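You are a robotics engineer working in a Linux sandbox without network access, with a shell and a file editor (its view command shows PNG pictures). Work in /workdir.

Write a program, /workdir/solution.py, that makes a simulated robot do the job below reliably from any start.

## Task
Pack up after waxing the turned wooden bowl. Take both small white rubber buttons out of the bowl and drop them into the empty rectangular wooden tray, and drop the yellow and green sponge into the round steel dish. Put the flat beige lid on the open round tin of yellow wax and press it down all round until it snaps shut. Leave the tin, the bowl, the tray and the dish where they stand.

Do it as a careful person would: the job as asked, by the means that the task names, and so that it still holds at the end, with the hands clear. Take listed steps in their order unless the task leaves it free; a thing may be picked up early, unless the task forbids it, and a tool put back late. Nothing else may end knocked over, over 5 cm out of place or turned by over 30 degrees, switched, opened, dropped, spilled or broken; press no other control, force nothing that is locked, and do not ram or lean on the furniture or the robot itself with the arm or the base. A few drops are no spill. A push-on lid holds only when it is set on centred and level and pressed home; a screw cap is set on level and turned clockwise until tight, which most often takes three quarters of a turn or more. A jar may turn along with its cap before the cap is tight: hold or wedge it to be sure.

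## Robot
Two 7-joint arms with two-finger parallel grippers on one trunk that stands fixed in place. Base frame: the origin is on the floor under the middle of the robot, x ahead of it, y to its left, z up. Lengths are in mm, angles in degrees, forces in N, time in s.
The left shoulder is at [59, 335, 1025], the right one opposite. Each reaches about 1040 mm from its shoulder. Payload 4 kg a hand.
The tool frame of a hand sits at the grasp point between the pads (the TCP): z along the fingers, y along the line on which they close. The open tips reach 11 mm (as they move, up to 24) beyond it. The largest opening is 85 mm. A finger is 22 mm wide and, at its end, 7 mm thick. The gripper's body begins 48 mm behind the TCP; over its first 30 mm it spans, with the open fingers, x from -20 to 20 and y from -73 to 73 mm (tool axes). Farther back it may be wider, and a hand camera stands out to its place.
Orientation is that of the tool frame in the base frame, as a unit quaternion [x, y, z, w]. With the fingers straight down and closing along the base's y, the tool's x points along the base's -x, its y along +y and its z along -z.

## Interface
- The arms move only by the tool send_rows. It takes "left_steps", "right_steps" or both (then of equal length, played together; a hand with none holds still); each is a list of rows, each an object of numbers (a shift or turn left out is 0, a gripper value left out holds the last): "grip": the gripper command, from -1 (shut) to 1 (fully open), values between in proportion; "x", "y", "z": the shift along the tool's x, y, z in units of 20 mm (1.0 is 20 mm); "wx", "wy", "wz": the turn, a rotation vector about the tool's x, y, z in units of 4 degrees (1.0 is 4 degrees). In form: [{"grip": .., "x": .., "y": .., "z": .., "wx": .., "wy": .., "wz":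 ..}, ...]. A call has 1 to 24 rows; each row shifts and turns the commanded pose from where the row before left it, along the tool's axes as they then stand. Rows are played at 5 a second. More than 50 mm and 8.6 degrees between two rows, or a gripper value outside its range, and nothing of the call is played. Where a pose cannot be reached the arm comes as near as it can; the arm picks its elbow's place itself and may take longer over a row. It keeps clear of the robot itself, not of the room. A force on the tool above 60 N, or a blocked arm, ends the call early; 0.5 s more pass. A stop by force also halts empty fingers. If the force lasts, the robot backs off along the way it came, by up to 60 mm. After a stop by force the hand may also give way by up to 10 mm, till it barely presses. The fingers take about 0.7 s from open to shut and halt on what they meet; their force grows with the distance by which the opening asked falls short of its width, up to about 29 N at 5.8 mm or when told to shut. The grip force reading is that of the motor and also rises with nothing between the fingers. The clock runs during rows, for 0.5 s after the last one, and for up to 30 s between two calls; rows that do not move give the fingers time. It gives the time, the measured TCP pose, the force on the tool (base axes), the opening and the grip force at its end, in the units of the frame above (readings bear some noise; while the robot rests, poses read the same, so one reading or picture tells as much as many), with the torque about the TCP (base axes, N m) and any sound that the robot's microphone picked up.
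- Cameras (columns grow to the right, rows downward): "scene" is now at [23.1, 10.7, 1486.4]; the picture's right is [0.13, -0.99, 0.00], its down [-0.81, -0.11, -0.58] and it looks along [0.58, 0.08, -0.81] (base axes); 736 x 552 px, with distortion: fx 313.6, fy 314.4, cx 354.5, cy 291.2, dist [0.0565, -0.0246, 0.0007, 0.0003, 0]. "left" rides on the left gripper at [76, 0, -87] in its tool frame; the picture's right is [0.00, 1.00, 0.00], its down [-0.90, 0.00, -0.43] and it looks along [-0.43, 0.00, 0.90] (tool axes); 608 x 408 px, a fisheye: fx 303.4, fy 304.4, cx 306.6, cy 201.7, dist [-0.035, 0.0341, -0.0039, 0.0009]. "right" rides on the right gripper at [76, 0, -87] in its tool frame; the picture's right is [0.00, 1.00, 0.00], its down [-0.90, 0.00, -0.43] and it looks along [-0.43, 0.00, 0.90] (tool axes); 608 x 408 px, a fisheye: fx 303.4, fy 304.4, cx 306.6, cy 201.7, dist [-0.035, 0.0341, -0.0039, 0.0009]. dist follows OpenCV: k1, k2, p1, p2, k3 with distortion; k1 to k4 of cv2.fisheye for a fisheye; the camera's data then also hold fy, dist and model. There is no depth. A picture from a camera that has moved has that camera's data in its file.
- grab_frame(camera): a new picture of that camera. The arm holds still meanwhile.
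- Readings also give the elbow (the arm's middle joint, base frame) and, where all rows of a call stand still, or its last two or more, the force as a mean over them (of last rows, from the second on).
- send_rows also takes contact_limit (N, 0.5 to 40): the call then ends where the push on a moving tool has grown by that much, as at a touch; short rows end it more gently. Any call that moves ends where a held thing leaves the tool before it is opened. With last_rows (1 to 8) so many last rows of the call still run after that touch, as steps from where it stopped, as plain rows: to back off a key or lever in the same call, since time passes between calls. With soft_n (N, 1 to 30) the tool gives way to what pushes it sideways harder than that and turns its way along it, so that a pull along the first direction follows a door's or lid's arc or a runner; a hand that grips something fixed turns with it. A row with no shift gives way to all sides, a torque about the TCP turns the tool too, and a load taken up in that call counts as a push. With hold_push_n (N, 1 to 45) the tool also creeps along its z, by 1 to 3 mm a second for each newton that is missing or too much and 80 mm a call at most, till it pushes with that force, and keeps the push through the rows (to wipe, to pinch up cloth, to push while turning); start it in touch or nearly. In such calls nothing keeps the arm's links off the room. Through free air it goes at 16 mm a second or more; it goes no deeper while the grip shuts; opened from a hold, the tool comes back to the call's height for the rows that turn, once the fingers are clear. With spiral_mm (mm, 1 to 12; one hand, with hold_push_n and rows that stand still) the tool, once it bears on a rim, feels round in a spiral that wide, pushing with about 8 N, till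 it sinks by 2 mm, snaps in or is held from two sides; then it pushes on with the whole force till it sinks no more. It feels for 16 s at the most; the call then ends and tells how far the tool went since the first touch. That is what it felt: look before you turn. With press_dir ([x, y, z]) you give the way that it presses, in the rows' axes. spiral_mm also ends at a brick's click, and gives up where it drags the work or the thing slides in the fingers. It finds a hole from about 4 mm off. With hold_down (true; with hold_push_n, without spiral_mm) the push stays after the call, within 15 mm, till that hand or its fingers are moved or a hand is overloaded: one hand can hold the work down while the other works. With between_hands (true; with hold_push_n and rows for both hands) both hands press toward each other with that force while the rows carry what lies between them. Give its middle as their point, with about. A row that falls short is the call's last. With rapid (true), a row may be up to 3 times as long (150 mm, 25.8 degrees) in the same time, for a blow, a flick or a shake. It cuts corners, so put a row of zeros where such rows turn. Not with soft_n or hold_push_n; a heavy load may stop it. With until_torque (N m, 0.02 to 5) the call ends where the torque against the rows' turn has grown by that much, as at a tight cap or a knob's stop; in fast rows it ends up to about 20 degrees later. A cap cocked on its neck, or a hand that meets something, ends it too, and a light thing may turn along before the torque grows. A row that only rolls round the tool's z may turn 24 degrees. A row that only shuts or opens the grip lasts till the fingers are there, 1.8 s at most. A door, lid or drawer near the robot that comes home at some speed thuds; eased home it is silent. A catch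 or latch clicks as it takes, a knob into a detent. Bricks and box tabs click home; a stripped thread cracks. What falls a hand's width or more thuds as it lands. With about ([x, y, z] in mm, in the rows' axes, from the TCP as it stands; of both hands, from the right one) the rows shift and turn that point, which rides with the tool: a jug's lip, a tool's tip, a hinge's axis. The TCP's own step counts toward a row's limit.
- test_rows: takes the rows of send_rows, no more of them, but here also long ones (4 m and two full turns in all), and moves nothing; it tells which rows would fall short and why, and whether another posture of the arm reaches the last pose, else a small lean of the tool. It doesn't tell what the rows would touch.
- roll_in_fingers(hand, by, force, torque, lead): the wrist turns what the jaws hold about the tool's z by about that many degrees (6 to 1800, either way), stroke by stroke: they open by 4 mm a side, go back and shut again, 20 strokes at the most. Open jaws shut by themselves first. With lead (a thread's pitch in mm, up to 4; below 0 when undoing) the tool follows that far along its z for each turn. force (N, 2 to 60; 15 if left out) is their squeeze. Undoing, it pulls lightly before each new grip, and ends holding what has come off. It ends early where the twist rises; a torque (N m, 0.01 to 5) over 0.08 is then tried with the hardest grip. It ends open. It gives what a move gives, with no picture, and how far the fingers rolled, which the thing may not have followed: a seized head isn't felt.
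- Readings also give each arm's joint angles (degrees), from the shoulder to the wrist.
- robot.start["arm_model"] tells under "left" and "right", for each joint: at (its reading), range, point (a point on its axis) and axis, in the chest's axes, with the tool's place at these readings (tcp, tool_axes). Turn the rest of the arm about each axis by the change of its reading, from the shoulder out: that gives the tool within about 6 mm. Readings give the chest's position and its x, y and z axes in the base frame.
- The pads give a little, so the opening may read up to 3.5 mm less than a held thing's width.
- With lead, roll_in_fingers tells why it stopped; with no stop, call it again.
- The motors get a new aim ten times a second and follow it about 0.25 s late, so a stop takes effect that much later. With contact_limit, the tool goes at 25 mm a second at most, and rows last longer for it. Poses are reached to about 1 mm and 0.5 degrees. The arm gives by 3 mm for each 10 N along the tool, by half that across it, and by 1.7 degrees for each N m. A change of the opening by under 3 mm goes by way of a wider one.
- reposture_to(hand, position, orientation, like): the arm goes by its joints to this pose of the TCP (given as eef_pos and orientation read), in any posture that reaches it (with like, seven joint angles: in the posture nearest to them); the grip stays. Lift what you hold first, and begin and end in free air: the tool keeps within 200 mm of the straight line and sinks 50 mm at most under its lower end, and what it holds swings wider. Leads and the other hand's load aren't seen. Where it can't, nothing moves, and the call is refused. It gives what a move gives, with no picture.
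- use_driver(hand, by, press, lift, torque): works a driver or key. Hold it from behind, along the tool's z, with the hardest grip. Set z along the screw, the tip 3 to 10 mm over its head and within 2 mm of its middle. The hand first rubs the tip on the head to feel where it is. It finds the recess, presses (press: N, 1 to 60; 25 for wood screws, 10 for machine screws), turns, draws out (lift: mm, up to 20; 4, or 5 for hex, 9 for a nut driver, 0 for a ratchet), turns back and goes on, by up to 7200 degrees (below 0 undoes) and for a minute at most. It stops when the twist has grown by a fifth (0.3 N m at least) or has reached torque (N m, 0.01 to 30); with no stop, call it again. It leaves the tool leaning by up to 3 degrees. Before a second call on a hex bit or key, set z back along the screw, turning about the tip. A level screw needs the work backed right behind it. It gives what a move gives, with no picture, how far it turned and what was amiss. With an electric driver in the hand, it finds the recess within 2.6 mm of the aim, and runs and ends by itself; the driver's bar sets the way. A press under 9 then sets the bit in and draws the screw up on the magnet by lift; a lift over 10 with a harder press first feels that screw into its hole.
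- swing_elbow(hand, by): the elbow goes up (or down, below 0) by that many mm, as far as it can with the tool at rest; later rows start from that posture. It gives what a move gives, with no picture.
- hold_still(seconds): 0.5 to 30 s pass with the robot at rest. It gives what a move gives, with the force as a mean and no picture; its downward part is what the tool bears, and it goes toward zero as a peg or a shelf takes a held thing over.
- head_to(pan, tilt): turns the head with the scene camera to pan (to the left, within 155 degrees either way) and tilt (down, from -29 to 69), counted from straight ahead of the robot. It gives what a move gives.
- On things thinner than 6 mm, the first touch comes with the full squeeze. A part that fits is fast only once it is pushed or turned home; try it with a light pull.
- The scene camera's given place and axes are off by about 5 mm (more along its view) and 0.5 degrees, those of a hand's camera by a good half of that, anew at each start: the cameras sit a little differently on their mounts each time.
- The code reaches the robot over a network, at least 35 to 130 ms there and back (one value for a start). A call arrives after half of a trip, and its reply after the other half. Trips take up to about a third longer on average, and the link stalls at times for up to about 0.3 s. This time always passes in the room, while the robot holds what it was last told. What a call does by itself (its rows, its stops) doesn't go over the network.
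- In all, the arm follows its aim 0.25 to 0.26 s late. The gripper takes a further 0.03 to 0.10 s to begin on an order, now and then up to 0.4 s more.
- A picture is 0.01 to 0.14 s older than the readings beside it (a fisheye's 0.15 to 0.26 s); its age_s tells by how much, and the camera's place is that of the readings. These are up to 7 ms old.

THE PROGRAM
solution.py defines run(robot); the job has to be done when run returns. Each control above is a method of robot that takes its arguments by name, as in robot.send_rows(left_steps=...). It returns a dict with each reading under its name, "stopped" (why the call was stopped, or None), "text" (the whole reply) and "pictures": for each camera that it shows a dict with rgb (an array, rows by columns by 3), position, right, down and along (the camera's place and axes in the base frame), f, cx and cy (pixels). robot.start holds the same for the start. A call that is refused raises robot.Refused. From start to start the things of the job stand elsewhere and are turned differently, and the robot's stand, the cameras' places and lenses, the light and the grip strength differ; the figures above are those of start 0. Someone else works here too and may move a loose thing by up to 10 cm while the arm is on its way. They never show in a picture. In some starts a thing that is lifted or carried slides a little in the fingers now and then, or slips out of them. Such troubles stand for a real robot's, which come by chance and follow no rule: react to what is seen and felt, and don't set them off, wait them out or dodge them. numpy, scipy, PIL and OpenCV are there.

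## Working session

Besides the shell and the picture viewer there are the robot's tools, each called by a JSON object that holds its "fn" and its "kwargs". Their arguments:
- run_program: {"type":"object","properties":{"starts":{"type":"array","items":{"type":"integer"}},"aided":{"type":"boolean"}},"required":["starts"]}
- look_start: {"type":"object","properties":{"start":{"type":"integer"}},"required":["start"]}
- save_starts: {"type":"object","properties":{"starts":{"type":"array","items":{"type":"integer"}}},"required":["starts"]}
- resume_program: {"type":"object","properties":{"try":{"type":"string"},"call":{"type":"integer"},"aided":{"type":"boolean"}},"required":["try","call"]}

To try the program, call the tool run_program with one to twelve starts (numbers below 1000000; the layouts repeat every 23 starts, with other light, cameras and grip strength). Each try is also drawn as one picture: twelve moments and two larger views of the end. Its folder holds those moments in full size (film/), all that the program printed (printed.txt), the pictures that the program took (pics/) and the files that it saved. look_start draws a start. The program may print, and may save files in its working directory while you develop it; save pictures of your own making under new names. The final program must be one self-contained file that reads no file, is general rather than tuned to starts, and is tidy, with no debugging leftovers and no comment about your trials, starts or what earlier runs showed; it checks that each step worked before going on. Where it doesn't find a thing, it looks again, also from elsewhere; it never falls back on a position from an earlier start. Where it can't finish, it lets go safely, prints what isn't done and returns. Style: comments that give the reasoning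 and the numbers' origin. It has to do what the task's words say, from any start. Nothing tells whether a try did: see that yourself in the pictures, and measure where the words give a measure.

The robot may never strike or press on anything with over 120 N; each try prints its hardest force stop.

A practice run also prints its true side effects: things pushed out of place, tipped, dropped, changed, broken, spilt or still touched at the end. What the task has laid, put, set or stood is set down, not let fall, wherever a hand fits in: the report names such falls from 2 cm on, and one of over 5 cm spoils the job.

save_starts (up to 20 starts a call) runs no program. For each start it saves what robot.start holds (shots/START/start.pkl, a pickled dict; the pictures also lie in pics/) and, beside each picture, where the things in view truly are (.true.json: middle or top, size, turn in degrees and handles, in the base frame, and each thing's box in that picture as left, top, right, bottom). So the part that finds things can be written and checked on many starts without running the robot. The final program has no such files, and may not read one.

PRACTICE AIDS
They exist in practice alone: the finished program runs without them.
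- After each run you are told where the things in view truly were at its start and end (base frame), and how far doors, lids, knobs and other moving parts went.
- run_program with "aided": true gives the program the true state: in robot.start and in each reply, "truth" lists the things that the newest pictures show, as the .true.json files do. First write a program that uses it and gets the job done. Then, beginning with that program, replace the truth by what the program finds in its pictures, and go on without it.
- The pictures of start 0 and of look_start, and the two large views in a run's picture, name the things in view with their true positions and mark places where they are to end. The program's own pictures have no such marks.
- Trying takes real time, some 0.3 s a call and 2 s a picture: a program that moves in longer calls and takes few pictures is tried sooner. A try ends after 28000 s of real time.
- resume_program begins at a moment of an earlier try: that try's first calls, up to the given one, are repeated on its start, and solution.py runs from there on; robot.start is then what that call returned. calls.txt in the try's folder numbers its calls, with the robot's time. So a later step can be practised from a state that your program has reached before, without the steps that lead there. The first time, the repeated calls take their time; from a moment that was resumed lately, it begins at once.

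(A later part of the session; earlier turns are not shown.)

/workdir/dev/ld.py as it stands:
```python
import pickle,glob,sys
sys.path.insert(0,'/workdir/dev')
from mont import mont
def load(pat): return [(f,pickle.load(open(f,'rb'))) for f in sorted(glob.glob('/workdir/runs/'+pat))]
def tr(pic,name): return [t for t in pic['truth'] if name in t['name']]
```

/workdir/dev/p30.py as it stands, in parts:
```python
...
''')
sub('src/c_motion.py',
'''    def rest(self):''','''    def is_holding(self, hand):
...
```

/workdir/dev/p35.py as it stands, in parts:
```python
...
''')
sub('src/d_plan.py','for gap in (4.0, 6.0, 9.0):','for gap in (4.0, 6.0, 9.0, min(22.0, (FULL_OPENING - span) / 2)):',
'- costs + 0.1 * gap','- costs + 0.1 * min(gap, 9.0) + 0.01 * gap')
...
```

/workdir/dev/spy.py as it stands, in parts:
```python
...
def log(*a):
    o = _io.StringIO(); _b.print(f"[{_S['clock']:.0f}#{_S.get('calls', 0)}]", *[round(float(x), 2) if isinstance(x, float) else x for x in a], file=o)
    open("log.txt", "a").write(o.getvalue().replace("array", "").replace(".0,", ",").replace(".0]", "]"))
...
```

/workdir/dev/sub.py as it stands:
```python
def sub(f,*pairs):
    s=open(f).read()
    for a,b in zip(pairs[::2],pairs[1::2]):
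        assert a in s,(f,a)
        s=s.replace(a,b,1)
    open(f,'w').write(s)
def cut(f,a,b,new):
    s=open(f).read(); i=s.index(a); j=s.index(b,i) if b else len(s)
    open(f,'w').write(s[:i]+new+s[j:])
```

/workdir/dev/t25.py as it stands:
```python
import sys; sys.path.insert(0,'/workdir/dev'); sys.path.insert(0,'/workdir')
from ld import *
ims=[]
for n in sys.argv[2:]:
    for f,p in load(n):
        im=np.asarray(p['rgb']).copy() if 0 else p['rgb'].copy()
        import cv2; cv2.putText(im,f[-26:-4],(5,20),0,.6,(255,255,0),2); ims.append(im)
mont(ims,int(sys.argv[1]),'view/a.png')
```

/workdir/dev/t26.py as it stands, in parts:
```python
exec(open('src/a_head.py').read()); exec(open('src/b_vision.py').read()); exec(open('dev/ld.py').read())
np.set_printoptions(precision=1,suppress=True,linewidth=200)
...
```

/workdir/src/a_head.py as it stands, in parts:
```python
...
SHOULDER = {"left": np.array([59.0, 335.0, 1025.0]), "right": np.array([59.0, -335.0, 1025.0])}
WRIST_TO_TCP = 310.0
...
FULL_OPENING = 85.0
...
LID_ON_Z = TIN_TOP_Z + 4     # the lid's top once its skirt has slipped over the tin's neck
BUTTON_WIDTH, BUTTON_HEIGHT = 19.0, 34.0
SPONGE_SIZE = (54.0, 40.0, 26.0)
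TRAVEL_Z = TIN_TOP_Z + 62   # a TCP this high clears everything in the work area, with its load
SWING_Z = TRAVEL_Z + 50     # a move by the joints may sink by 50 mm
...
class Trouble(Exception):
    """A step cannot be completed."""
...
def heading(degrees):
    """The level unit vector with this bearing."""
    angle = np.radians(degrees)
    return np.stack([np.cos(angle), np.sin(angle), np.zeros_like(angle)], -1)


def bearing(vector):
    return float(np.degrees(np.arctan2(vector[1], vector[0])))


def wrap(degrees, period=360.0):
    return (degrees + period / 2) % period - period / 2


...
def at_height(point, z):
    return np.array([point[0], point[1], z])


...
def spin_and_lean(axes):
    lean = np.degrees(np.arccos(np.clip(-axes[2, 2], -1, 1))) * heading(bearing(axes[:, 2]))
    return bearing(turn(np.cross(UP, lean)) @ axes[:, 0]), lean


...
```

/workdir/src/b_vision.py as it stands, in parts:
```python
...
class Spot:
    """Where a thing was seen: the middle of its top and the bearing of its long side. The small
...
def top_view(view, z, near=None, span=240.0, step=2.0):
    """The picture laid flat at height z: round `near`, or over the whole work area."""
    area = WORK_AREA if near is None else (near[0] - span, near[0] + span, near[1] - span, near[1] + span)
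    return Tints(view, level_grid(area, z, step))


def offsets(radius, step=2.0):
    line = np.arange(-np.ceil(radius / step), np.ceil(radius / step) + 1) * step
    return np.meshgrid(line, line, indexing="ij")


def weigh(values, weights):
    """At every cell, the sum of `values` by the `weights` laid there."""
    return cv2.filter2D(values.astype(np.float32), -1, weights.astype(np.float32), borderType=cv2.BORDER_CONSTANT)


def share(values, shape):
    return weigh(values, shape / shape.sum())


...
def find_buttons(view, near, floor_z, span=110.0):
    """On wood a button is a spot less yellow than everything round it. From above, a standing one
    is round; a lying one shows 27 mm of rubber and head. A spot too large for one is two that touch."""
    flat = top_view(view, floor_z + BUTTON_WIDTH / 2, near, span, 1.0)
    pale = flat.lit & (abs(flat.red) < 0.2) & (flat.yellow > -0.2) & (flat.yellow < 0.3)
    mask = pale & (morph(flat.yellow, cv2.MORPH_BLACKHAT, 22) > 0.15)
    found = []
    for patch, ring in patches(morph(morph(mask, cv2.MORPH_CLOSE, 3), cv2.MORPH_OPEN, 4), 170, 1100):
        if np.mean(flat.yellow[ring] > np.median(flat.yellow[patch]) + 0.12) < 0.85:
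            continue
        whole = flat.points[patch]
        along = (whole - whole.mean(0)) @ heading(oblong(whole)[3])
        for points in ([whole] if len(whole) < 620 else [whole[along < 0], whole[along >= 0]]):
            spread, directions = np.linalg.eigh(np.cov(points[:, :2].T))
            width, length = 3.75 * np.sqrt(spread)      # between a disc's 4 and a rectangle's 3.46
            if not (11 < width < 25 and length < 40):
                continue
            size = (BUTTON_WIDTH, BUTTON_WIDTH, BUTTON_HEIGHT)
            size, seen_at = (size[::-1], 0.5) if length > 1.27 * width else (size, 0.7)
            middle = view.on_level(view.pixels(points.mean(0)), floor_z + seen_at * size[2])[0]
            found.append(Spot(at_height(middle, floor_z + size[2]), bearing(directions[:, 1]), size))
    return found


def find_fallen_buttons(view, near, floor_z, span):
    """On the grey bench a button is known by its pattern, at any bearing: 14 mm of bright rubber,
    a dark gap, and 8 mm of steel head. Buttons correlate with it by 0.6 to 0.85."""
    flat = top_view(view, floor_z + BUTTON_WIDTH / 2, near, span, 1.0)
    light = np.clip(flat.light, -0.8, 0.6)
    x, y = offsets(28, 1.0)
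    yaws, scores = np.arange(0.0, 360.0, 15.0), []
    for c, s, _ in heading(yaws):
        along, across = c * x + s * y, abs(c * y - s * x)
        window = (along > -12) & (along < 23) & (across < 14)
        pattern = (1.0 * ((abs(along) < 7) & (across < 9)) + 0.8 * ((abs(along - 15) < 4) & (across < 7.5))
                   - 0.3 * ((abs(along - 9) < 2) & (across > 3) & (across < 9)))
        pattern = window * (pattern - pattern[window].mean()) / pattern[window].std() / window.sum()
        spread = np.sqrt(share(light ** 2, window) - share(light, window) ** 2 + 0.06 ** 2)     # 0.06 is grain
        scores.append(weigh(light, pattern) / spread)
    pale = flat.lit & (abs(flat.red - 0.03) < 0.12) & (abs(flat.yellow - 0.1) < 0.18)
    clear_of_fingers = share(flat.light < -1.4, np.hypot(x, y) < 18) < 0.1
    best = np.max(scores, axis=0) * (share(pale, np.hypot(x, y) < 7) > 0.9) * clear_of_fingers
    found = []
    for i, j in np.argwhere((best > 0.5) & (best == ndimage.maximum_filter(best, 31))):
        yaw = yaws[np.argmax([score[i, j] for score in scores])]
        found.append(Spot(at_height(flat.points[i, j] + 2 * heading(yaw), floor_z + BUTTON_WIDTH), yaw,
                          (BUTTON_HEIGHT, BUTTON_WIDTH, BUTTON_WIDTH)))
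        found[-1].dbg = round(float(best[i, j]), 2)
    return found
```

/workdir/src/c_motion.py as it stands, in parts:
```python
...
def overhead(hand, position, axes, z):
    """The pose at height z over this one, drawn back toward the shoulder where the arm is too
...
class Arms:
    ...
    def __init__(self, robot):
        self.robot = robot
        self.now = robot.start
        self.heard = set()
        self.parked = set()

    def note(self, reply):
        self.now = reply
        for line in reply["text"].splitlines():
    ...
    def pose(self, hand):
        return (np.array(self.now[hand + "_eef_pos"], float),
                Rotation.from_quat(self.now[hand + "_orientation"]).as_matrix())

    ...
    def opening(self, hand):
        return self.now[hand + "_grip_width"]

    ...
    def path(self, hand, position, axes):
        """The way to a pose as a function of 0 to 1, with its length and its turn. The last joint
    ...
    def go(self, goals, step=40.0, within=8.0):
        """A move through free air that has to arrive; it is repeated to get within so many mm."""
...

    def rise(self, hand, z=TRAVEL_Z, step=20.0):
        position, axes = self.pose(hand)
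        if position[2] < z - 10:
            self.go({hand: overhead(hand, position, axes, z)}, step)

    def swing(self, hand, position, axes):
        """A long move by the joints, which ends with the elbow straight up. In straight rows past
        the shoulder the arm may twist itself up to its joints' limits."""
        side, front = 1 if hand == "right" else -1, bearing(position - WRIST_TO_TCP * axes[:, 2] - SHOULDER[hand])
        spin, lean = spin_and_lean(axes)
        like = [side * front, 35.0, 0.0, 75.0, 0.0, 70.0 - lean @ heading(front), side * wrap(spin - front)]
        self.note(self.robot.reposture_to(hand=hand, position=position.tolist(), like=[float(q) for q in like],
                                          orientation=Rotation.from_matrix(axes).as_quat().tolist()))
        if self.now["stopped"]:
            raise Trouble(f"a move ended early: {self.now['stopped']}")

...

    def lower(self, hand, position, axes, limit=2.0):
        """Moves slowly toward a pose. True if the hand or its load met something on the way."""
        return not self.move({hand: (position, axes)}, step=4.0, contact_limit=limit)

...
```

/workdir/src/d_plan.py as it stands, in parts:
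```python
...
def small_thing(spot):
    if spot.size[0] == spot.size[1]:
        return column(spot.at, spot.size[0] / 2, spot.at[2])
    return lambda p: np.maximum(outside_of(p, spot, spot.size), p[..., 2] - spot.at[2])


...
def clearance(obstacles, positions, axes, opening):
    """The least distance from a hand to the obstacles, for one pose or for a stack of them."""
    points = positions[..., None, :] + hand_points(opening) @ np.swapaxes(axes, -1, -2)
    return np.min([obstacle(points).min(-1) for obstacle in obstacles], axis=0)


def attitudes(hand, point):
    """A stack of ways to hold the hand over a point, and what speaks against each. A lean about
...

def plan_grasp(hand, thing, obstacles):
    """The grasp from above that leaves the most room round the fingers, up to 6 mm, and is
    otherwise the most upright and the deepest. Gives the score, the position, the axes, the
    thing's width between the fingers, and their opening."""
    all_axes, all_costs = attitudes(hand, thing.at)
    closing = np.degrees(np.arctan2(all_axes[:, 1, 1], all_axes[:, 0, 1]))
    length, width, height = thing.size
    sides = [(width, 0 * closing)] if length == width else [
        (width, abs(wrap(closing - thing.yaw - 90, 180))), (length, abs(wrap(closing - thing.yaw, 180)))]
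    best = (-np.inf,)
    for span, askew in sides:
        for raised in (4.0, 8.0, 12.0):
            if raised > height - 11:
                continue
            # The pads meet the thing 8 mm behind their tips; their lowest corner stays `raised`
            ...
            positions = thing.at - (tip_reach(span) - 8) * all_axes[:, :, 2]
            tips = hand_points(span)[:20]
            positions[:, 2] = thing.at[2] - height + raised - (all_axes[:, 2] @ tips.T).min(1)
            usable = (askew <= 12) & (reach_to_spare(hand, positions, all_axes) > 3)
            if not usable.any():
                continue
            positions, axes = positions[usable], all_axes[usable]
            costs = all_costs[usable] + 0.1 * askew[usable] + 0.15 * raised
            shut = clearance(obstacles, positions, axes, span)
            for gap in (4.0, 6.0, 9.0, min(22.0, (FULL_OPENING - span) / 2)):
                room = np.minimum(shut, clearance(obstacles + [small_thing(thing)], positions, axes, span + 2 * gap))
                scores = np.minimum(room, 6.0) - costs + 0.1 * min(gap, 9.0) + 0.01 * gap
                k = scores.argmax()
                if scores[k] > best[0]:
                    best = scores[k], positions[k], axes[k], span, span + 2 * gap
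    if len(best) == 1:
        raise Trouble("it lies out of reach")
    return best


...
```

```bash
cd /workdir && ls runs/034_start36/*.pkl | sed 's/.*snap_//' | tr '\n' ' '; python3 dev/t25.py 3 '034_start36/snap_138*' '034_start36/snap_143*' '034_start36/snap_15[3-9]*' '034_start36/snap_16[0-9]*' '034_start36/snap_26[0-1]*' '034_start36/snap_274*'
```

```text
005_scene.pkl 009_left.pkl 012_left.pkl 016_left.pkl 020_left.pkl 023_left.pkl 026_left.pkl 029_left.pkl 033_left.pkl 037_left.pkl 040_left.pkl 044_left.pkl 048_left.pkl 063_left.pkl 067_left.pkl 082_left.pkl 086_left.pkl 098_left.pkl 108_left.pkl 112_left.pkl 117_left.pkl 121_left.pkl 126_left.pkl 130_left.pkl 134_left.pkl 138_left.pkl 143_left.pkl 154_left.pkl 157_left.pkl 160_left.pkl 163_left.pkl 167_scene.pkl 170_scene.pkl 173_scene.pkl 176_scene.pkl 179_scene.pkl 182_left.pkl 185_left.pkl 188_left.pkl 191_left.pkl 195_scene.pkl 198_scene.pkl 201_scene.pkl 204_scene.pkl 207_scene.pkl 210_left.pkl 213_left.pkl 216_left.pkl 219_left.pkl 223_scene.pkl 226_scene.pkl 229_scene.pkl 232_scene.pkl 235_scene.pkl 245_left.pkl 249_left.pkl 254_left.pkl 257_left.pkl 261_left.pkl 265_left.pkl 269_left.pkl 274_left.pkl 287_left.pkl 291_left.pkl 296_left.pkl 300_left.pkl 304_left.pkl 308_left.pkl 313_left.pkl 324_left.pkl 333_left.pkl 337_left.pkl 343_right.pkl 346_right.pkl 350_right.pkl 354_right.pkl 357_right.pkl 361_right.pkl 365_right.pkl 381_right.pkl 385_right.pkl 390_right.pkl 394_right.pkl 398_right.pkl 402_right.pkl 407_right.pkl 419_right.pkl 426_right.pkl 435_right.pkl 439_right.pkl 443_right.pkl 446_right.pkl 455_right.pkl 464_right.pkl 468_right.pkl 471_right.pkl 474_right.pkl 477_right.pkl 480_left.pkl 482_right.pkl 485_right.pkl 488_right.pkl 491_right.pkl 494_right.pkl 497_right.pkl 507_right.pkl 541_right.pkl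 
```

View /workdir/view/a.png

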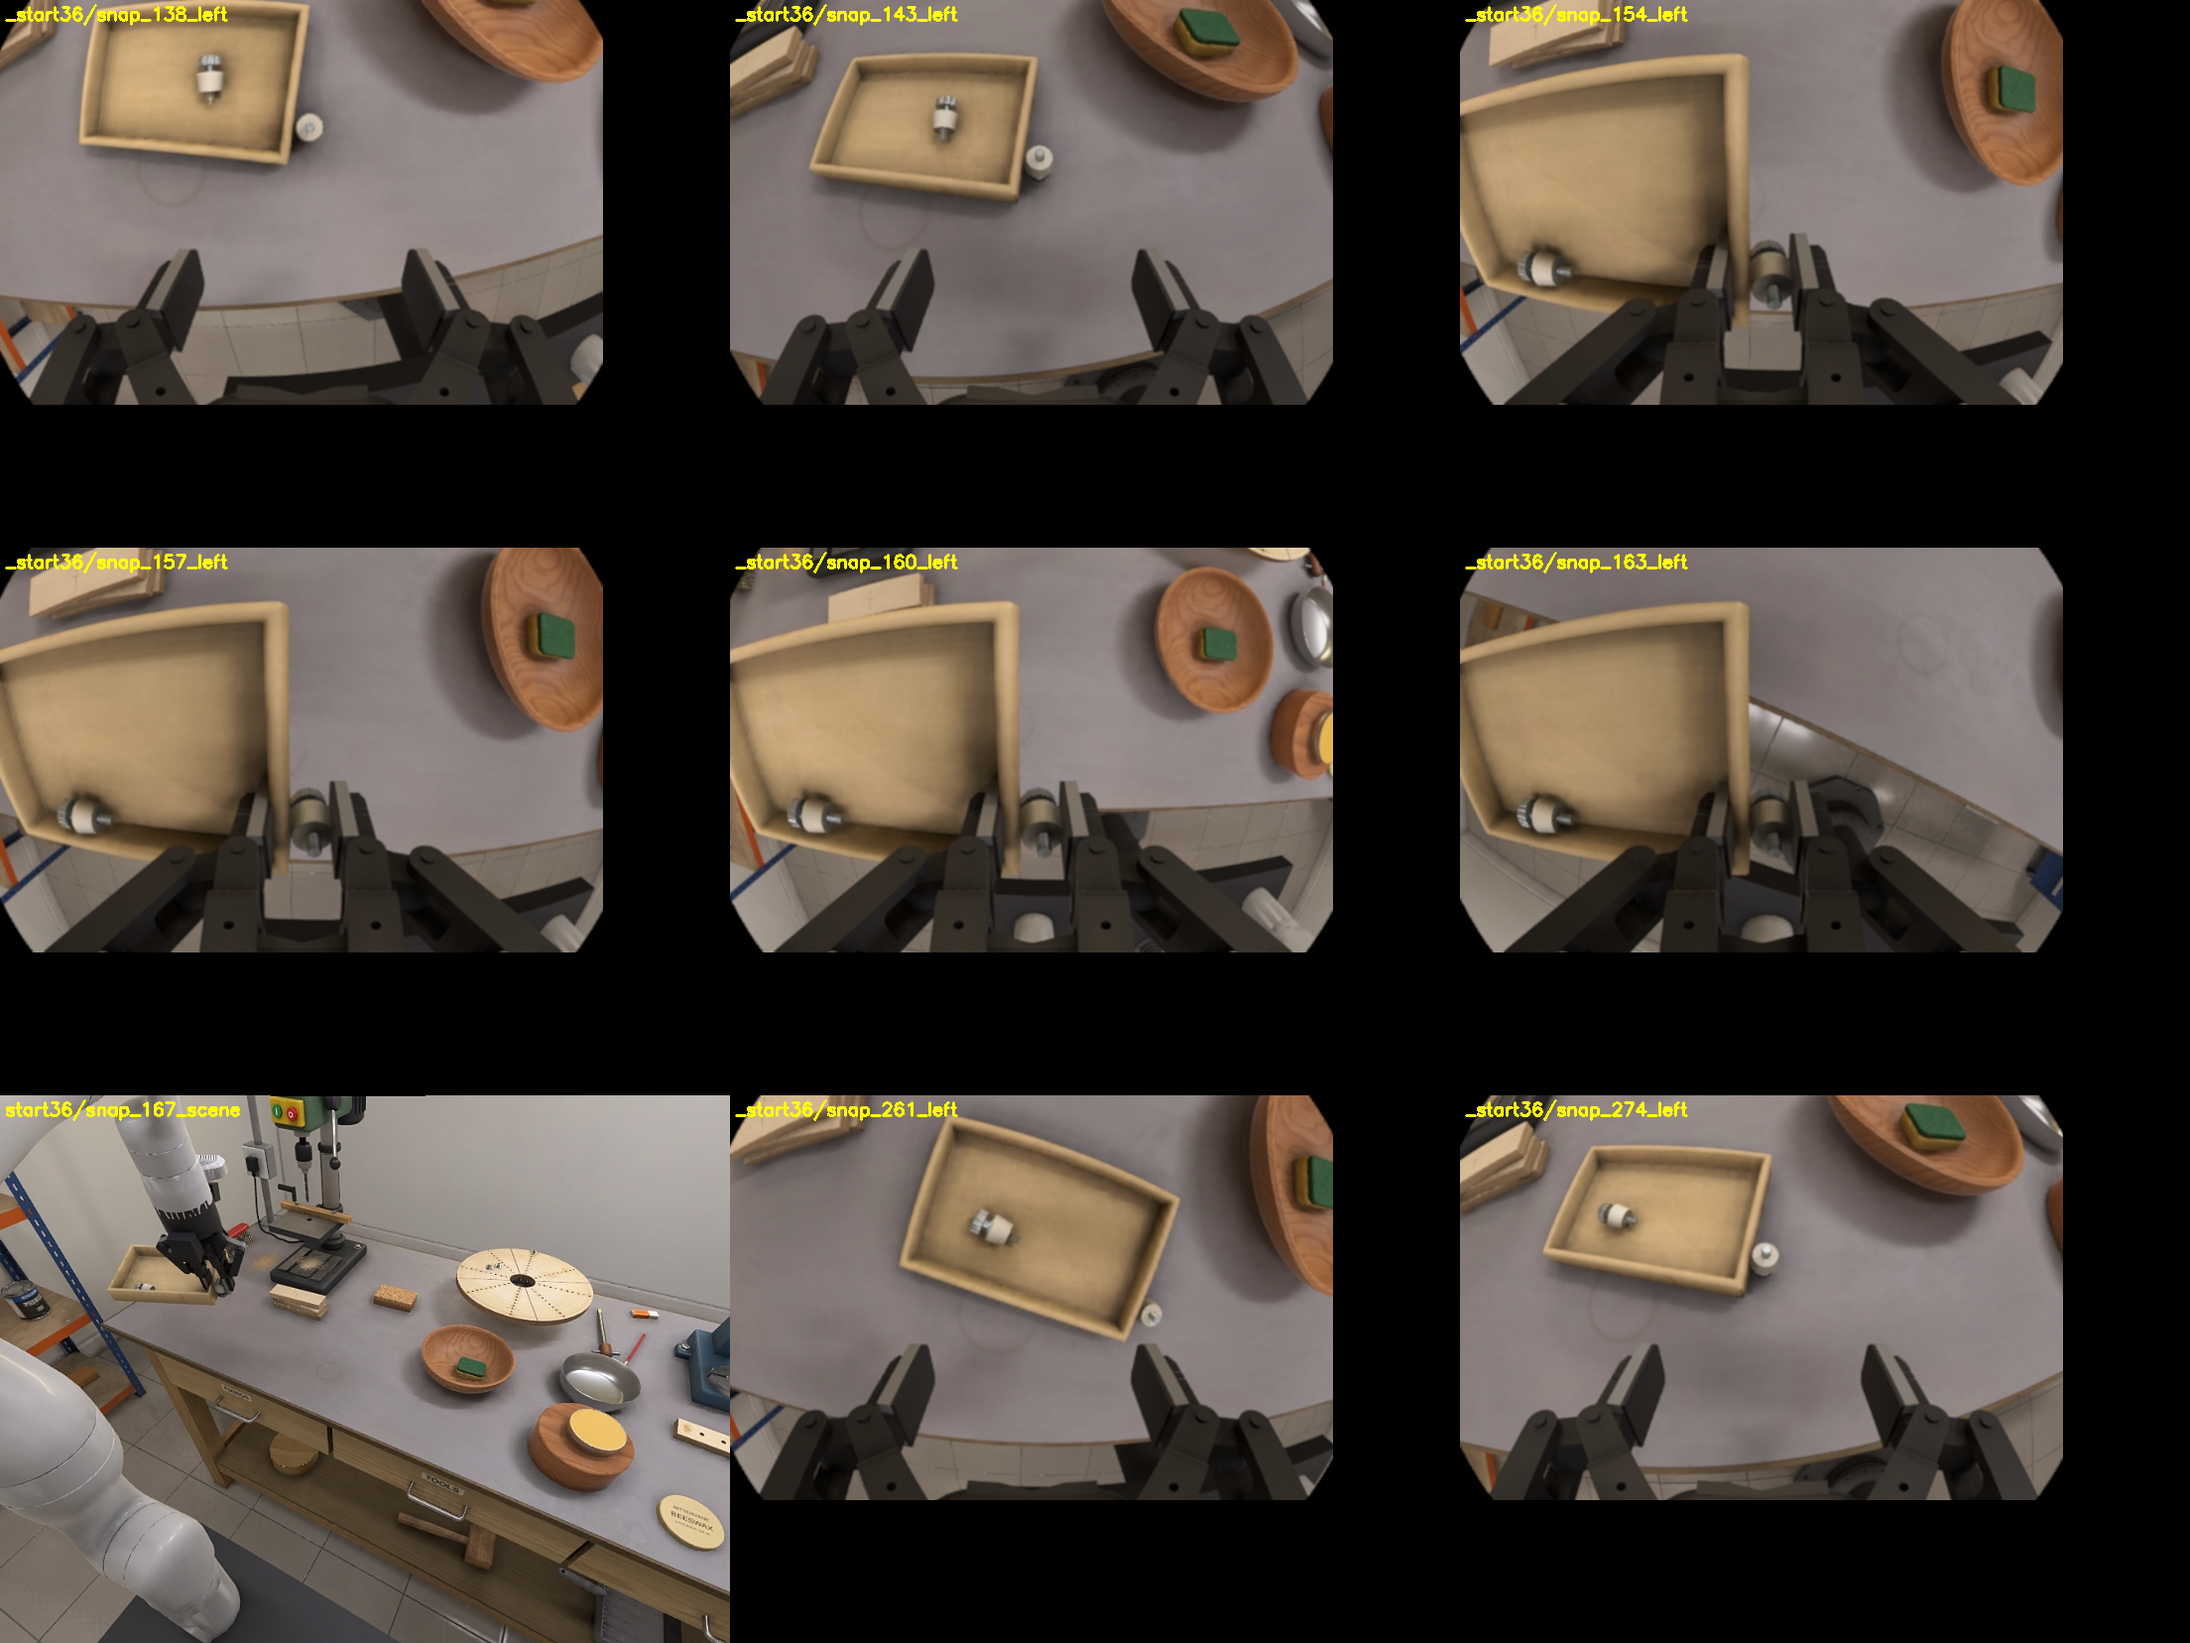

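```bash
cd /workdir && ls runs/034_start37/*.pkl | sed 's/.*snap_//' | head -24 | tr '\n' ' '; python3 dev/t25.py 3 '034_start37/snap_109*' '034_start37/snap_12[4-7]*' '034_start39/snap_175*' '034_start39/snap_1[7-8][9012]*' '034_start38/snap_088*' '034_start34/snap_098*'
```

```text
005_scene.pkl 009_left.pkl 012_left.pkl 016_left.pkl 020_left.pkl 023_left.pkl 027_left.pkl 031_left.pkl 046_left.pkl 050_left.pkl 065_left.pkl 069_left.pkl 081_left.pkl 085_left.pkl 096_left.pkl 105_left.pkl 109_left.pkl 114_left.pkl 118_left.pkl 123_left.pkl 127_left.pkl 131_left.pkl 134_left.pkl 138_left.pkl 
```

View /workdir/view/a.png

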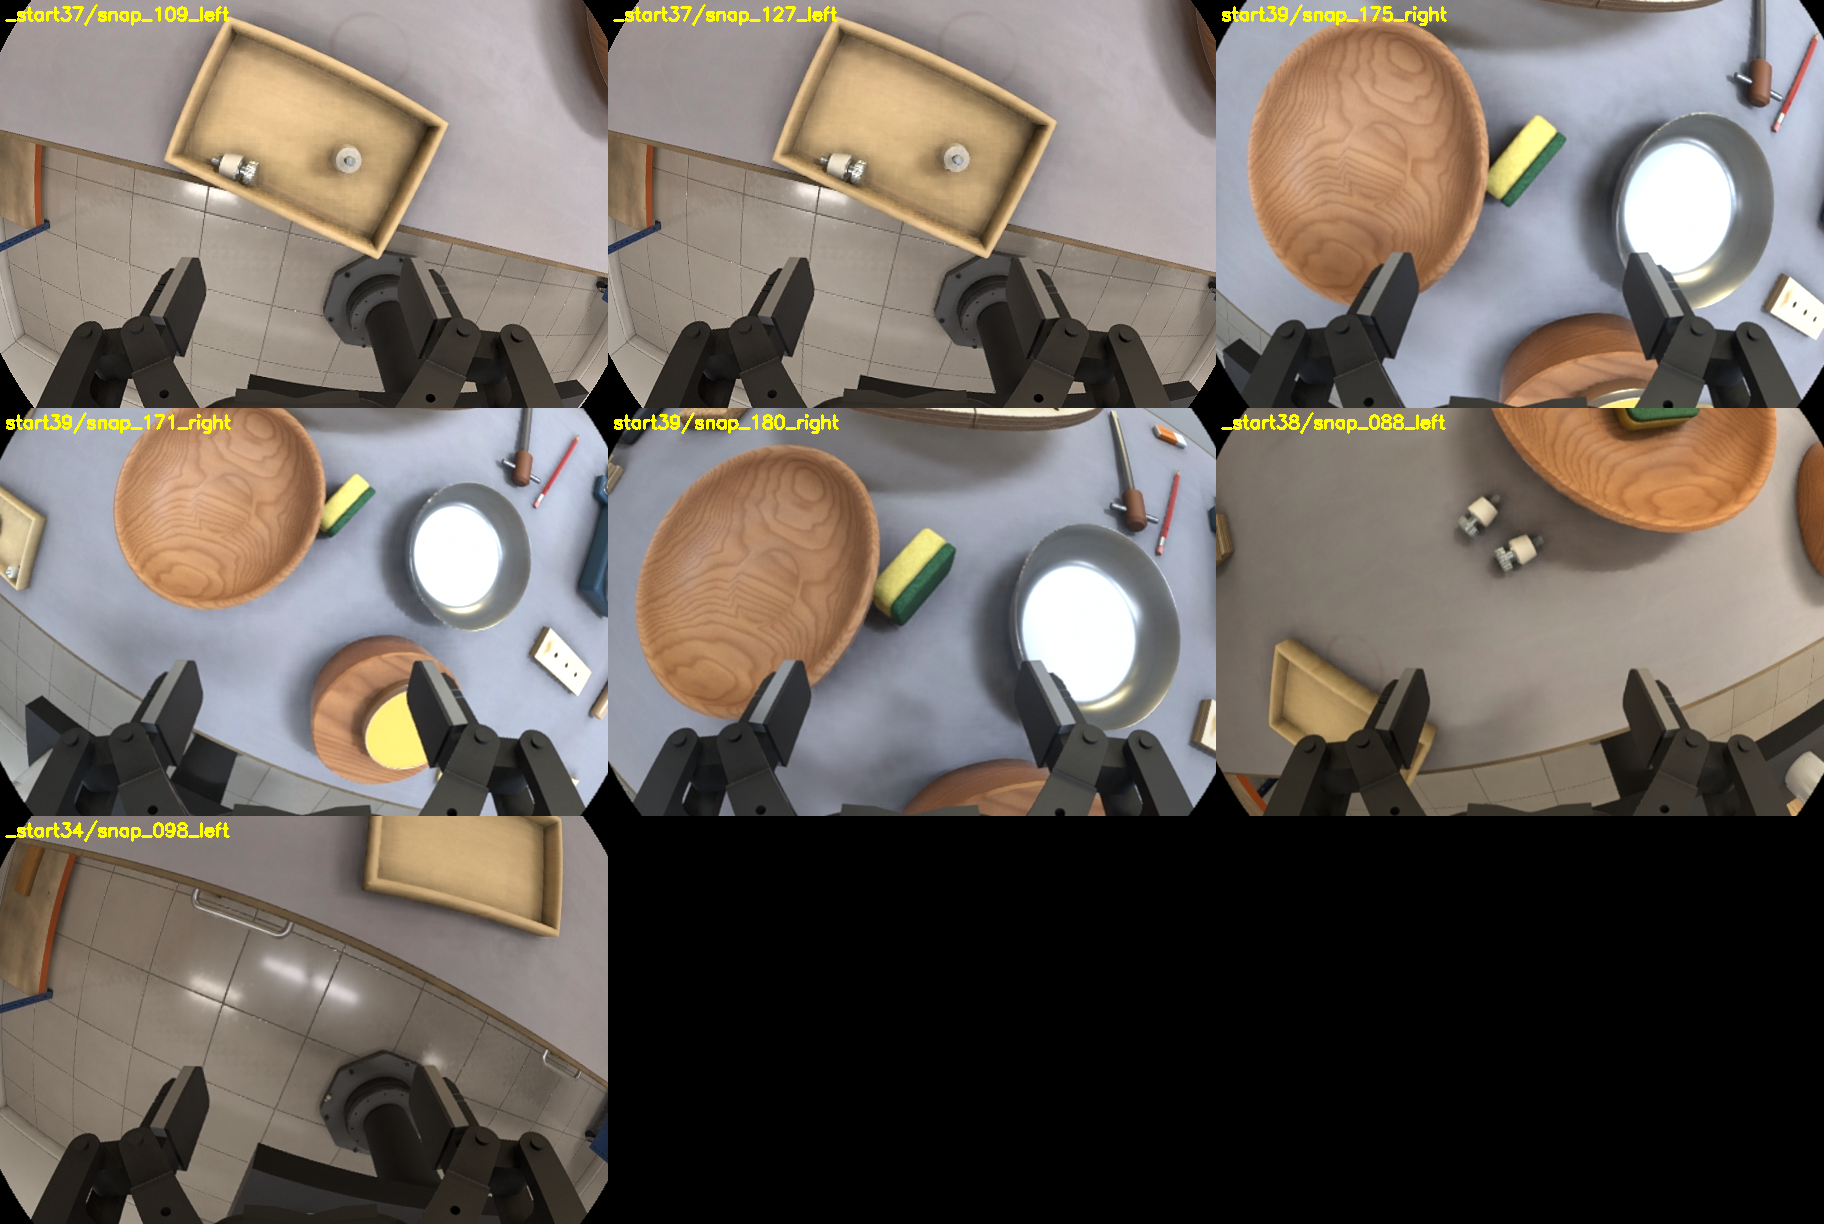

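```bash
cd /workdir && python3 - <<'EOF'
import sys; sys.path.insert(0,'dev')
from sub import *
# ---- motion
sub('src/c_motion.py',
'''        self.parked = set()

    def note''','''        self.parked = set()
        self.travel_z = TRAVEL_Z

    def note''',
'''    def rise(self, hand, z=TRAVEL_Z, step=20.0):
        position, axes = self.pose(hand)
        if position[2] < z - 10:
''','''    def rise(self, hand, z, step=20.0):
        position, axes = self.pose(hand)
        if position[2] < z - 5:
''')
cut('src/c_motion.py','    def swing(self','    def lower(self','''    def swing(self, hand, position, axes, halvings=2):
        """A long move by the joints, which ends with the elbow straight up. In straight rows past
        the shoulder the arm may twist itself up to its joints' limits. The robot refuses an arc
        that bulges too far from the straight line; that one is gone in two halves."""
        side, front = 1 if hand == "right" else -1, bearing(position - WRIST_TO_TCP * axes[:, 2] - SHOULDER[hand])
        spin, lean = spin_and_lean(axes)
        like = [side * front, 35.0, 0.0, 75.0, 0.0, 70.0 - lean @ heading(front), side * wrap(spin - front)]
        try:
            self.note(self.robot.reposture_to(hand=hand, position=position.tolist(), like=[float(q) for q in like],
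                                              orientation=Rotation.from_matrix(axes).as_quat().tolist()))
        except self.robot.Refused as refusal:
            log("REFUSED", hand, self.pose(hand)[0], position, halvings, refusal)
            if not halvings:
                raise Trouble(f"a move was refused: {refusal}") from refusal
            pose_at = self.path(hand, position, axes)[0]
            self.swing(hand, *pose_at(0.5), halvings - 1)
            self.swing(hand, position, axes, halvings - 1)
        if self.now["stopped"]:
            raise Trouble(f"a move ended early: {self.now['stopped']}")

    def travel(self, hand, position, axes, within=8.0):
        """Up, across and down."""
        self.rise(hand, self.travel_z)
        if hand in self.parked:
            self.parked.remove(hand)
            self.swing(hand, *overhead(hand, position, axes, max(position[2], SWING_Z)))
        elif abs(self.now[hand + "_joint angles"][2]) > 45:     # the elbow sinks sideways over many moves
            self.note(self.robot.swing_elbow(hand=hand, by=150.0))
            log("elbow", hand, self.now[hand + "_joint angles"])
        if position[2] < self.travel_z - 5:
            self.go({hand: overhead(hand, position, axes, self.travel_z)})
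        self.go({hand: (position, axes)}, within=within)

''')
# ---- grasp planning
sub('src/d_plan.py',
'''def plan_grasp(hand, thing, obstacles):
    """The grasp from above that leaves the most room round the fingers, up to 6 mm, and is
    otherwise the most upright and the deepest. Gives the score, the position, the axes, the
    thing's width between the fingers, and their opening."""
    all_axes, all_costs = attitudes(hand, thing.at)
    closing = np.degrees(np.arctan2(all_axes[:, 1, 1], all_axes[:, 0, 1]))
''','''def plan_grasp(hand, thing, obstacles, failed):
    """The grasp from above that leaves the most room round the fingers, up to 6 mm, and is
    otherwise the most upright and the deepest. It shuns the closing lines (bearings) that have
    `failed`. Gives the score, the position, the axes, the thing's width between the fingers, and
    their opening."""
    all_axes, all_costs = attitudes(hand, thing.at)
    closing = np.degrees(np.arctan2(all_axes[:, 1, 1], all_axes[:, 0, 1]))
    all_costs += sum(8.0 * (abs(wrap(closing - line, 180)) < 30) for line in failed)
''',
'''            shut = clearance(obstacles, positions, axes, span)
            for gap in (4.0, 6.0, 9.0, min(22.0, (FULL_OPENING - span) / 2)):
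                room = np.minimum(shut, clearance(obstacles + [small_thing(thing)], positions, axes, span + 2 * gap))
''','''            swept = clearance(obstacles, positions, axes, span)     # all the way that the fingers close
            for gap in np.minimum([4.0, 6.0, 9.0, 15.0, 22.0], (FULL_OPENING - span) / 2):
                swept = np.minimum(swept, clearance(obstacles, positions, axes, span + 2 * gap))
                room = np.minimum(swept, clearance([small_thing(thing)], positions, axes, span + 2 * gap))
''')
# ---- fallen buttons
cut('src/b_vision.py','def find_fallen_buttons',None,'''def button_patterns():
    """How a button shows from above, as (bearing, size, brightness, window). Lying, it is 14 mm of
    bright rubber, a dark gap and 8 mm of steel head; standing, it is a bright disc."""
    x, y = offsets(28, 1.0)
    for yaw in np.arange(0.0, 360.0, 15.0):
        c, s, _ = heading(yaw)
        along, across = c * x + s * y + 2, abs(c * y - s * x)
        brightness = (1.0 * ((abs(along) < 7) & (across < 9)) + 0.8 * ((abs(along - 15) < 4) & (across < 7.5))
                      - 0.3 * ((abs(along - 9) < 2) & (across > 3) & (across < 9)))
        yield yaw, LYING_BUTTON, brightness, (along > -12) & (along < 23) & (across < 14)
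    yield 0.0, STANDING_BUTTON, 1.0 * (np.hypot(x, y) < 10), np.hypot(x, y) < 17


def find_fallen_buttons(view, near, floor_z, span):
    """On the grey bench a button is known by its pattern, with which it correlates by 0.6 to 0.85."""
    flat = top_view(view, floor_z + BUTTON_WIDTH / 2, near, span, 1.0)
    light = np.clip(flat.light, -0.8, 0.6)
    patterns, scores = list(button_patterns()), []
    for _, _, brightness, window in patterns:
        weights = window * (brightness - brightness[window].mean()) / brightness[window].std() / window.sum()
        spread = np.sqrt(share(light ** 2, window) - share(light, window) ** 2 + 0.06 ** 2)     # 0.06 is grain
        scores.append(weigh(light, weights) / spread)
    r = np.hypot(*offsets(18, 1.0))
    pale = flat.lit & (abs(flat.red - 0.03) < 0.12) & (abs(flat.yellow - 0.1) < 0.18)
    clear_of_fingers = share(flat.light < -1.4, r < 18) < 0.1
    best = np.max(scores, axis=0) * (share(pale, r < 6) > 0.9) * clear_of_fingers
    found = []
    for i, j in np.argwhere((best > 0.5) & (best == ndimage.maximum_filter(best, 31))):
        yaw, size = patterns[np.argmax([score[i, j] for score in scores])][:2]
        found.append(Spot(at_height(flat.points[i, j], floor_z + size[2]), yaw, size))
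        found[-1].dbg = round(float(best[i, j]), 2)
    return found
''')
sub('src/b_vision.py',
'''            size = (BUTTON_WIDTH, BUTTON_WIDTH, BUTTON_HEIGHT)
            size, seen_at = (size[::-1], 0.5) if length > 1.27 * width else (size, 0.7)
''','''            size, seen_at = (LYING_BUTTON, 0.5) if length > 1.27 * width else (STANDING_BUTTON, 0.7)
''')
sub('src/a_head.py',
'''BUTTON_WIDTH, BUTTON_HEIGHT = 19.0, 34.0
''','''BUTTON_WIDTH = 19.0
STANDING_BUTTON, LYING_BUTTON = (19.0, 19.0, 34.0), (34.0, 19.0, 19.0)      # length, width, height
''')
EOF
grep -n "BUTTON_HEIGHT\|\.rise(" src/*.py; cat dev/t26.py
```

```text
src/c_motion.py:144:        self.rise(hand, self.travel_z)
src/c_motion.py:164:                self.rise(hand, SWING_Z, 30.0)
src/e_bench.py:56:            self.arms.rise(hand, TRAVEL_Z + 150, 40.0)
src/f_small.py:19:    bench.arms.rise(hand)
exec(open('src/a_head.py').read()); exec(open('src/b_vision.py').read()); exec(open('dev/ld.py').read())
np.set_printoptions(precision=1,suppress=True,linewidth=200)
ims=[];R=[];fp=[]
for pat in sys.argv[1:]:
  for f,p in load(pat):
    if p.get('cam')!='left': continue
    v=View(p); B=[np.array(t['centre'],float) for t in tr(p,'gripping')]
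    if v.axes[2,2]<-0.7:
      for s in find_fallen_buttons(v,v.eye,BENCH_Z,200.0):
        if all(apart(s.at,b)>25 for b in B):
            flat=top_view(v,BENCH_Z+9.5,s.at,36,0.5); im=np.clip(v.sample(flat.points),0,255).astype(np.uint8)[:144,:144].copy()
            cv2.putText(im,f"{s.at[:2].astype(int)}",(1,10),0,.4,(255,0,0)); cv2.putText(im,f"{s.dbg}",(1,140),0,.4,(255,0,0)); fp.append((s.dbg,im))
    for c in B:
        if not (857<c[2]<861 or 866<c[2]<868): continue
        d=c-v.eye
        if d[2]>-120 or np.hypot(*d[:2])/-d[2]>0.7: continue
        uv=v.pixels(c)
        if not(20<uv[0]<590 and 15<uv[1]<240): continue
        F=find_fallen_buttons(v,c+[5,5,0],BENCH_Z,60.0)
        e=min([apart(s.at,c) for s in F],default=99)
        s=min(F,key=lambda s:apart(s.at,c)) if F else None
        flat=top_view(v,BENCH_Z+9.5,c,36,0.5); im=np.clip(v.sample(flat.points),0,255).astype(np.uint8)[:144,:144].copy()
        if s:
            a=(s.at-c+36)*2; b=a+30*heading(s.yaw); cv2.line(im,(int(a[1]),int(a[0])),(int(b[1]),int(b[0])),(255,0,0)); cv2.circle(im,(int(a[1]),int(a[0])),2,(255,0,0))
        cv2.putText(im,f"{f[-21:-9].replace('/snap','')} {-d[2]:.0f}",(1,10),0,.4,(255,255,0)); cv2.putText(im,f"{e:.0f} {s.dbg if s else ''}",(1,140),0,.4,(255,255,0))
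        ims.append(im); R.append(e)
R=np.array(R); print(len(R),'missed',(R>20).sum(),'>5mm',((R>5)&(R<=20)).sum(),'false',len(fp))
fp.sort(key=lambda a:-a[0]); fp=[a[1] for a in fp]
mont(ims[:72]+fp[:24],12,'view/a.png')
```

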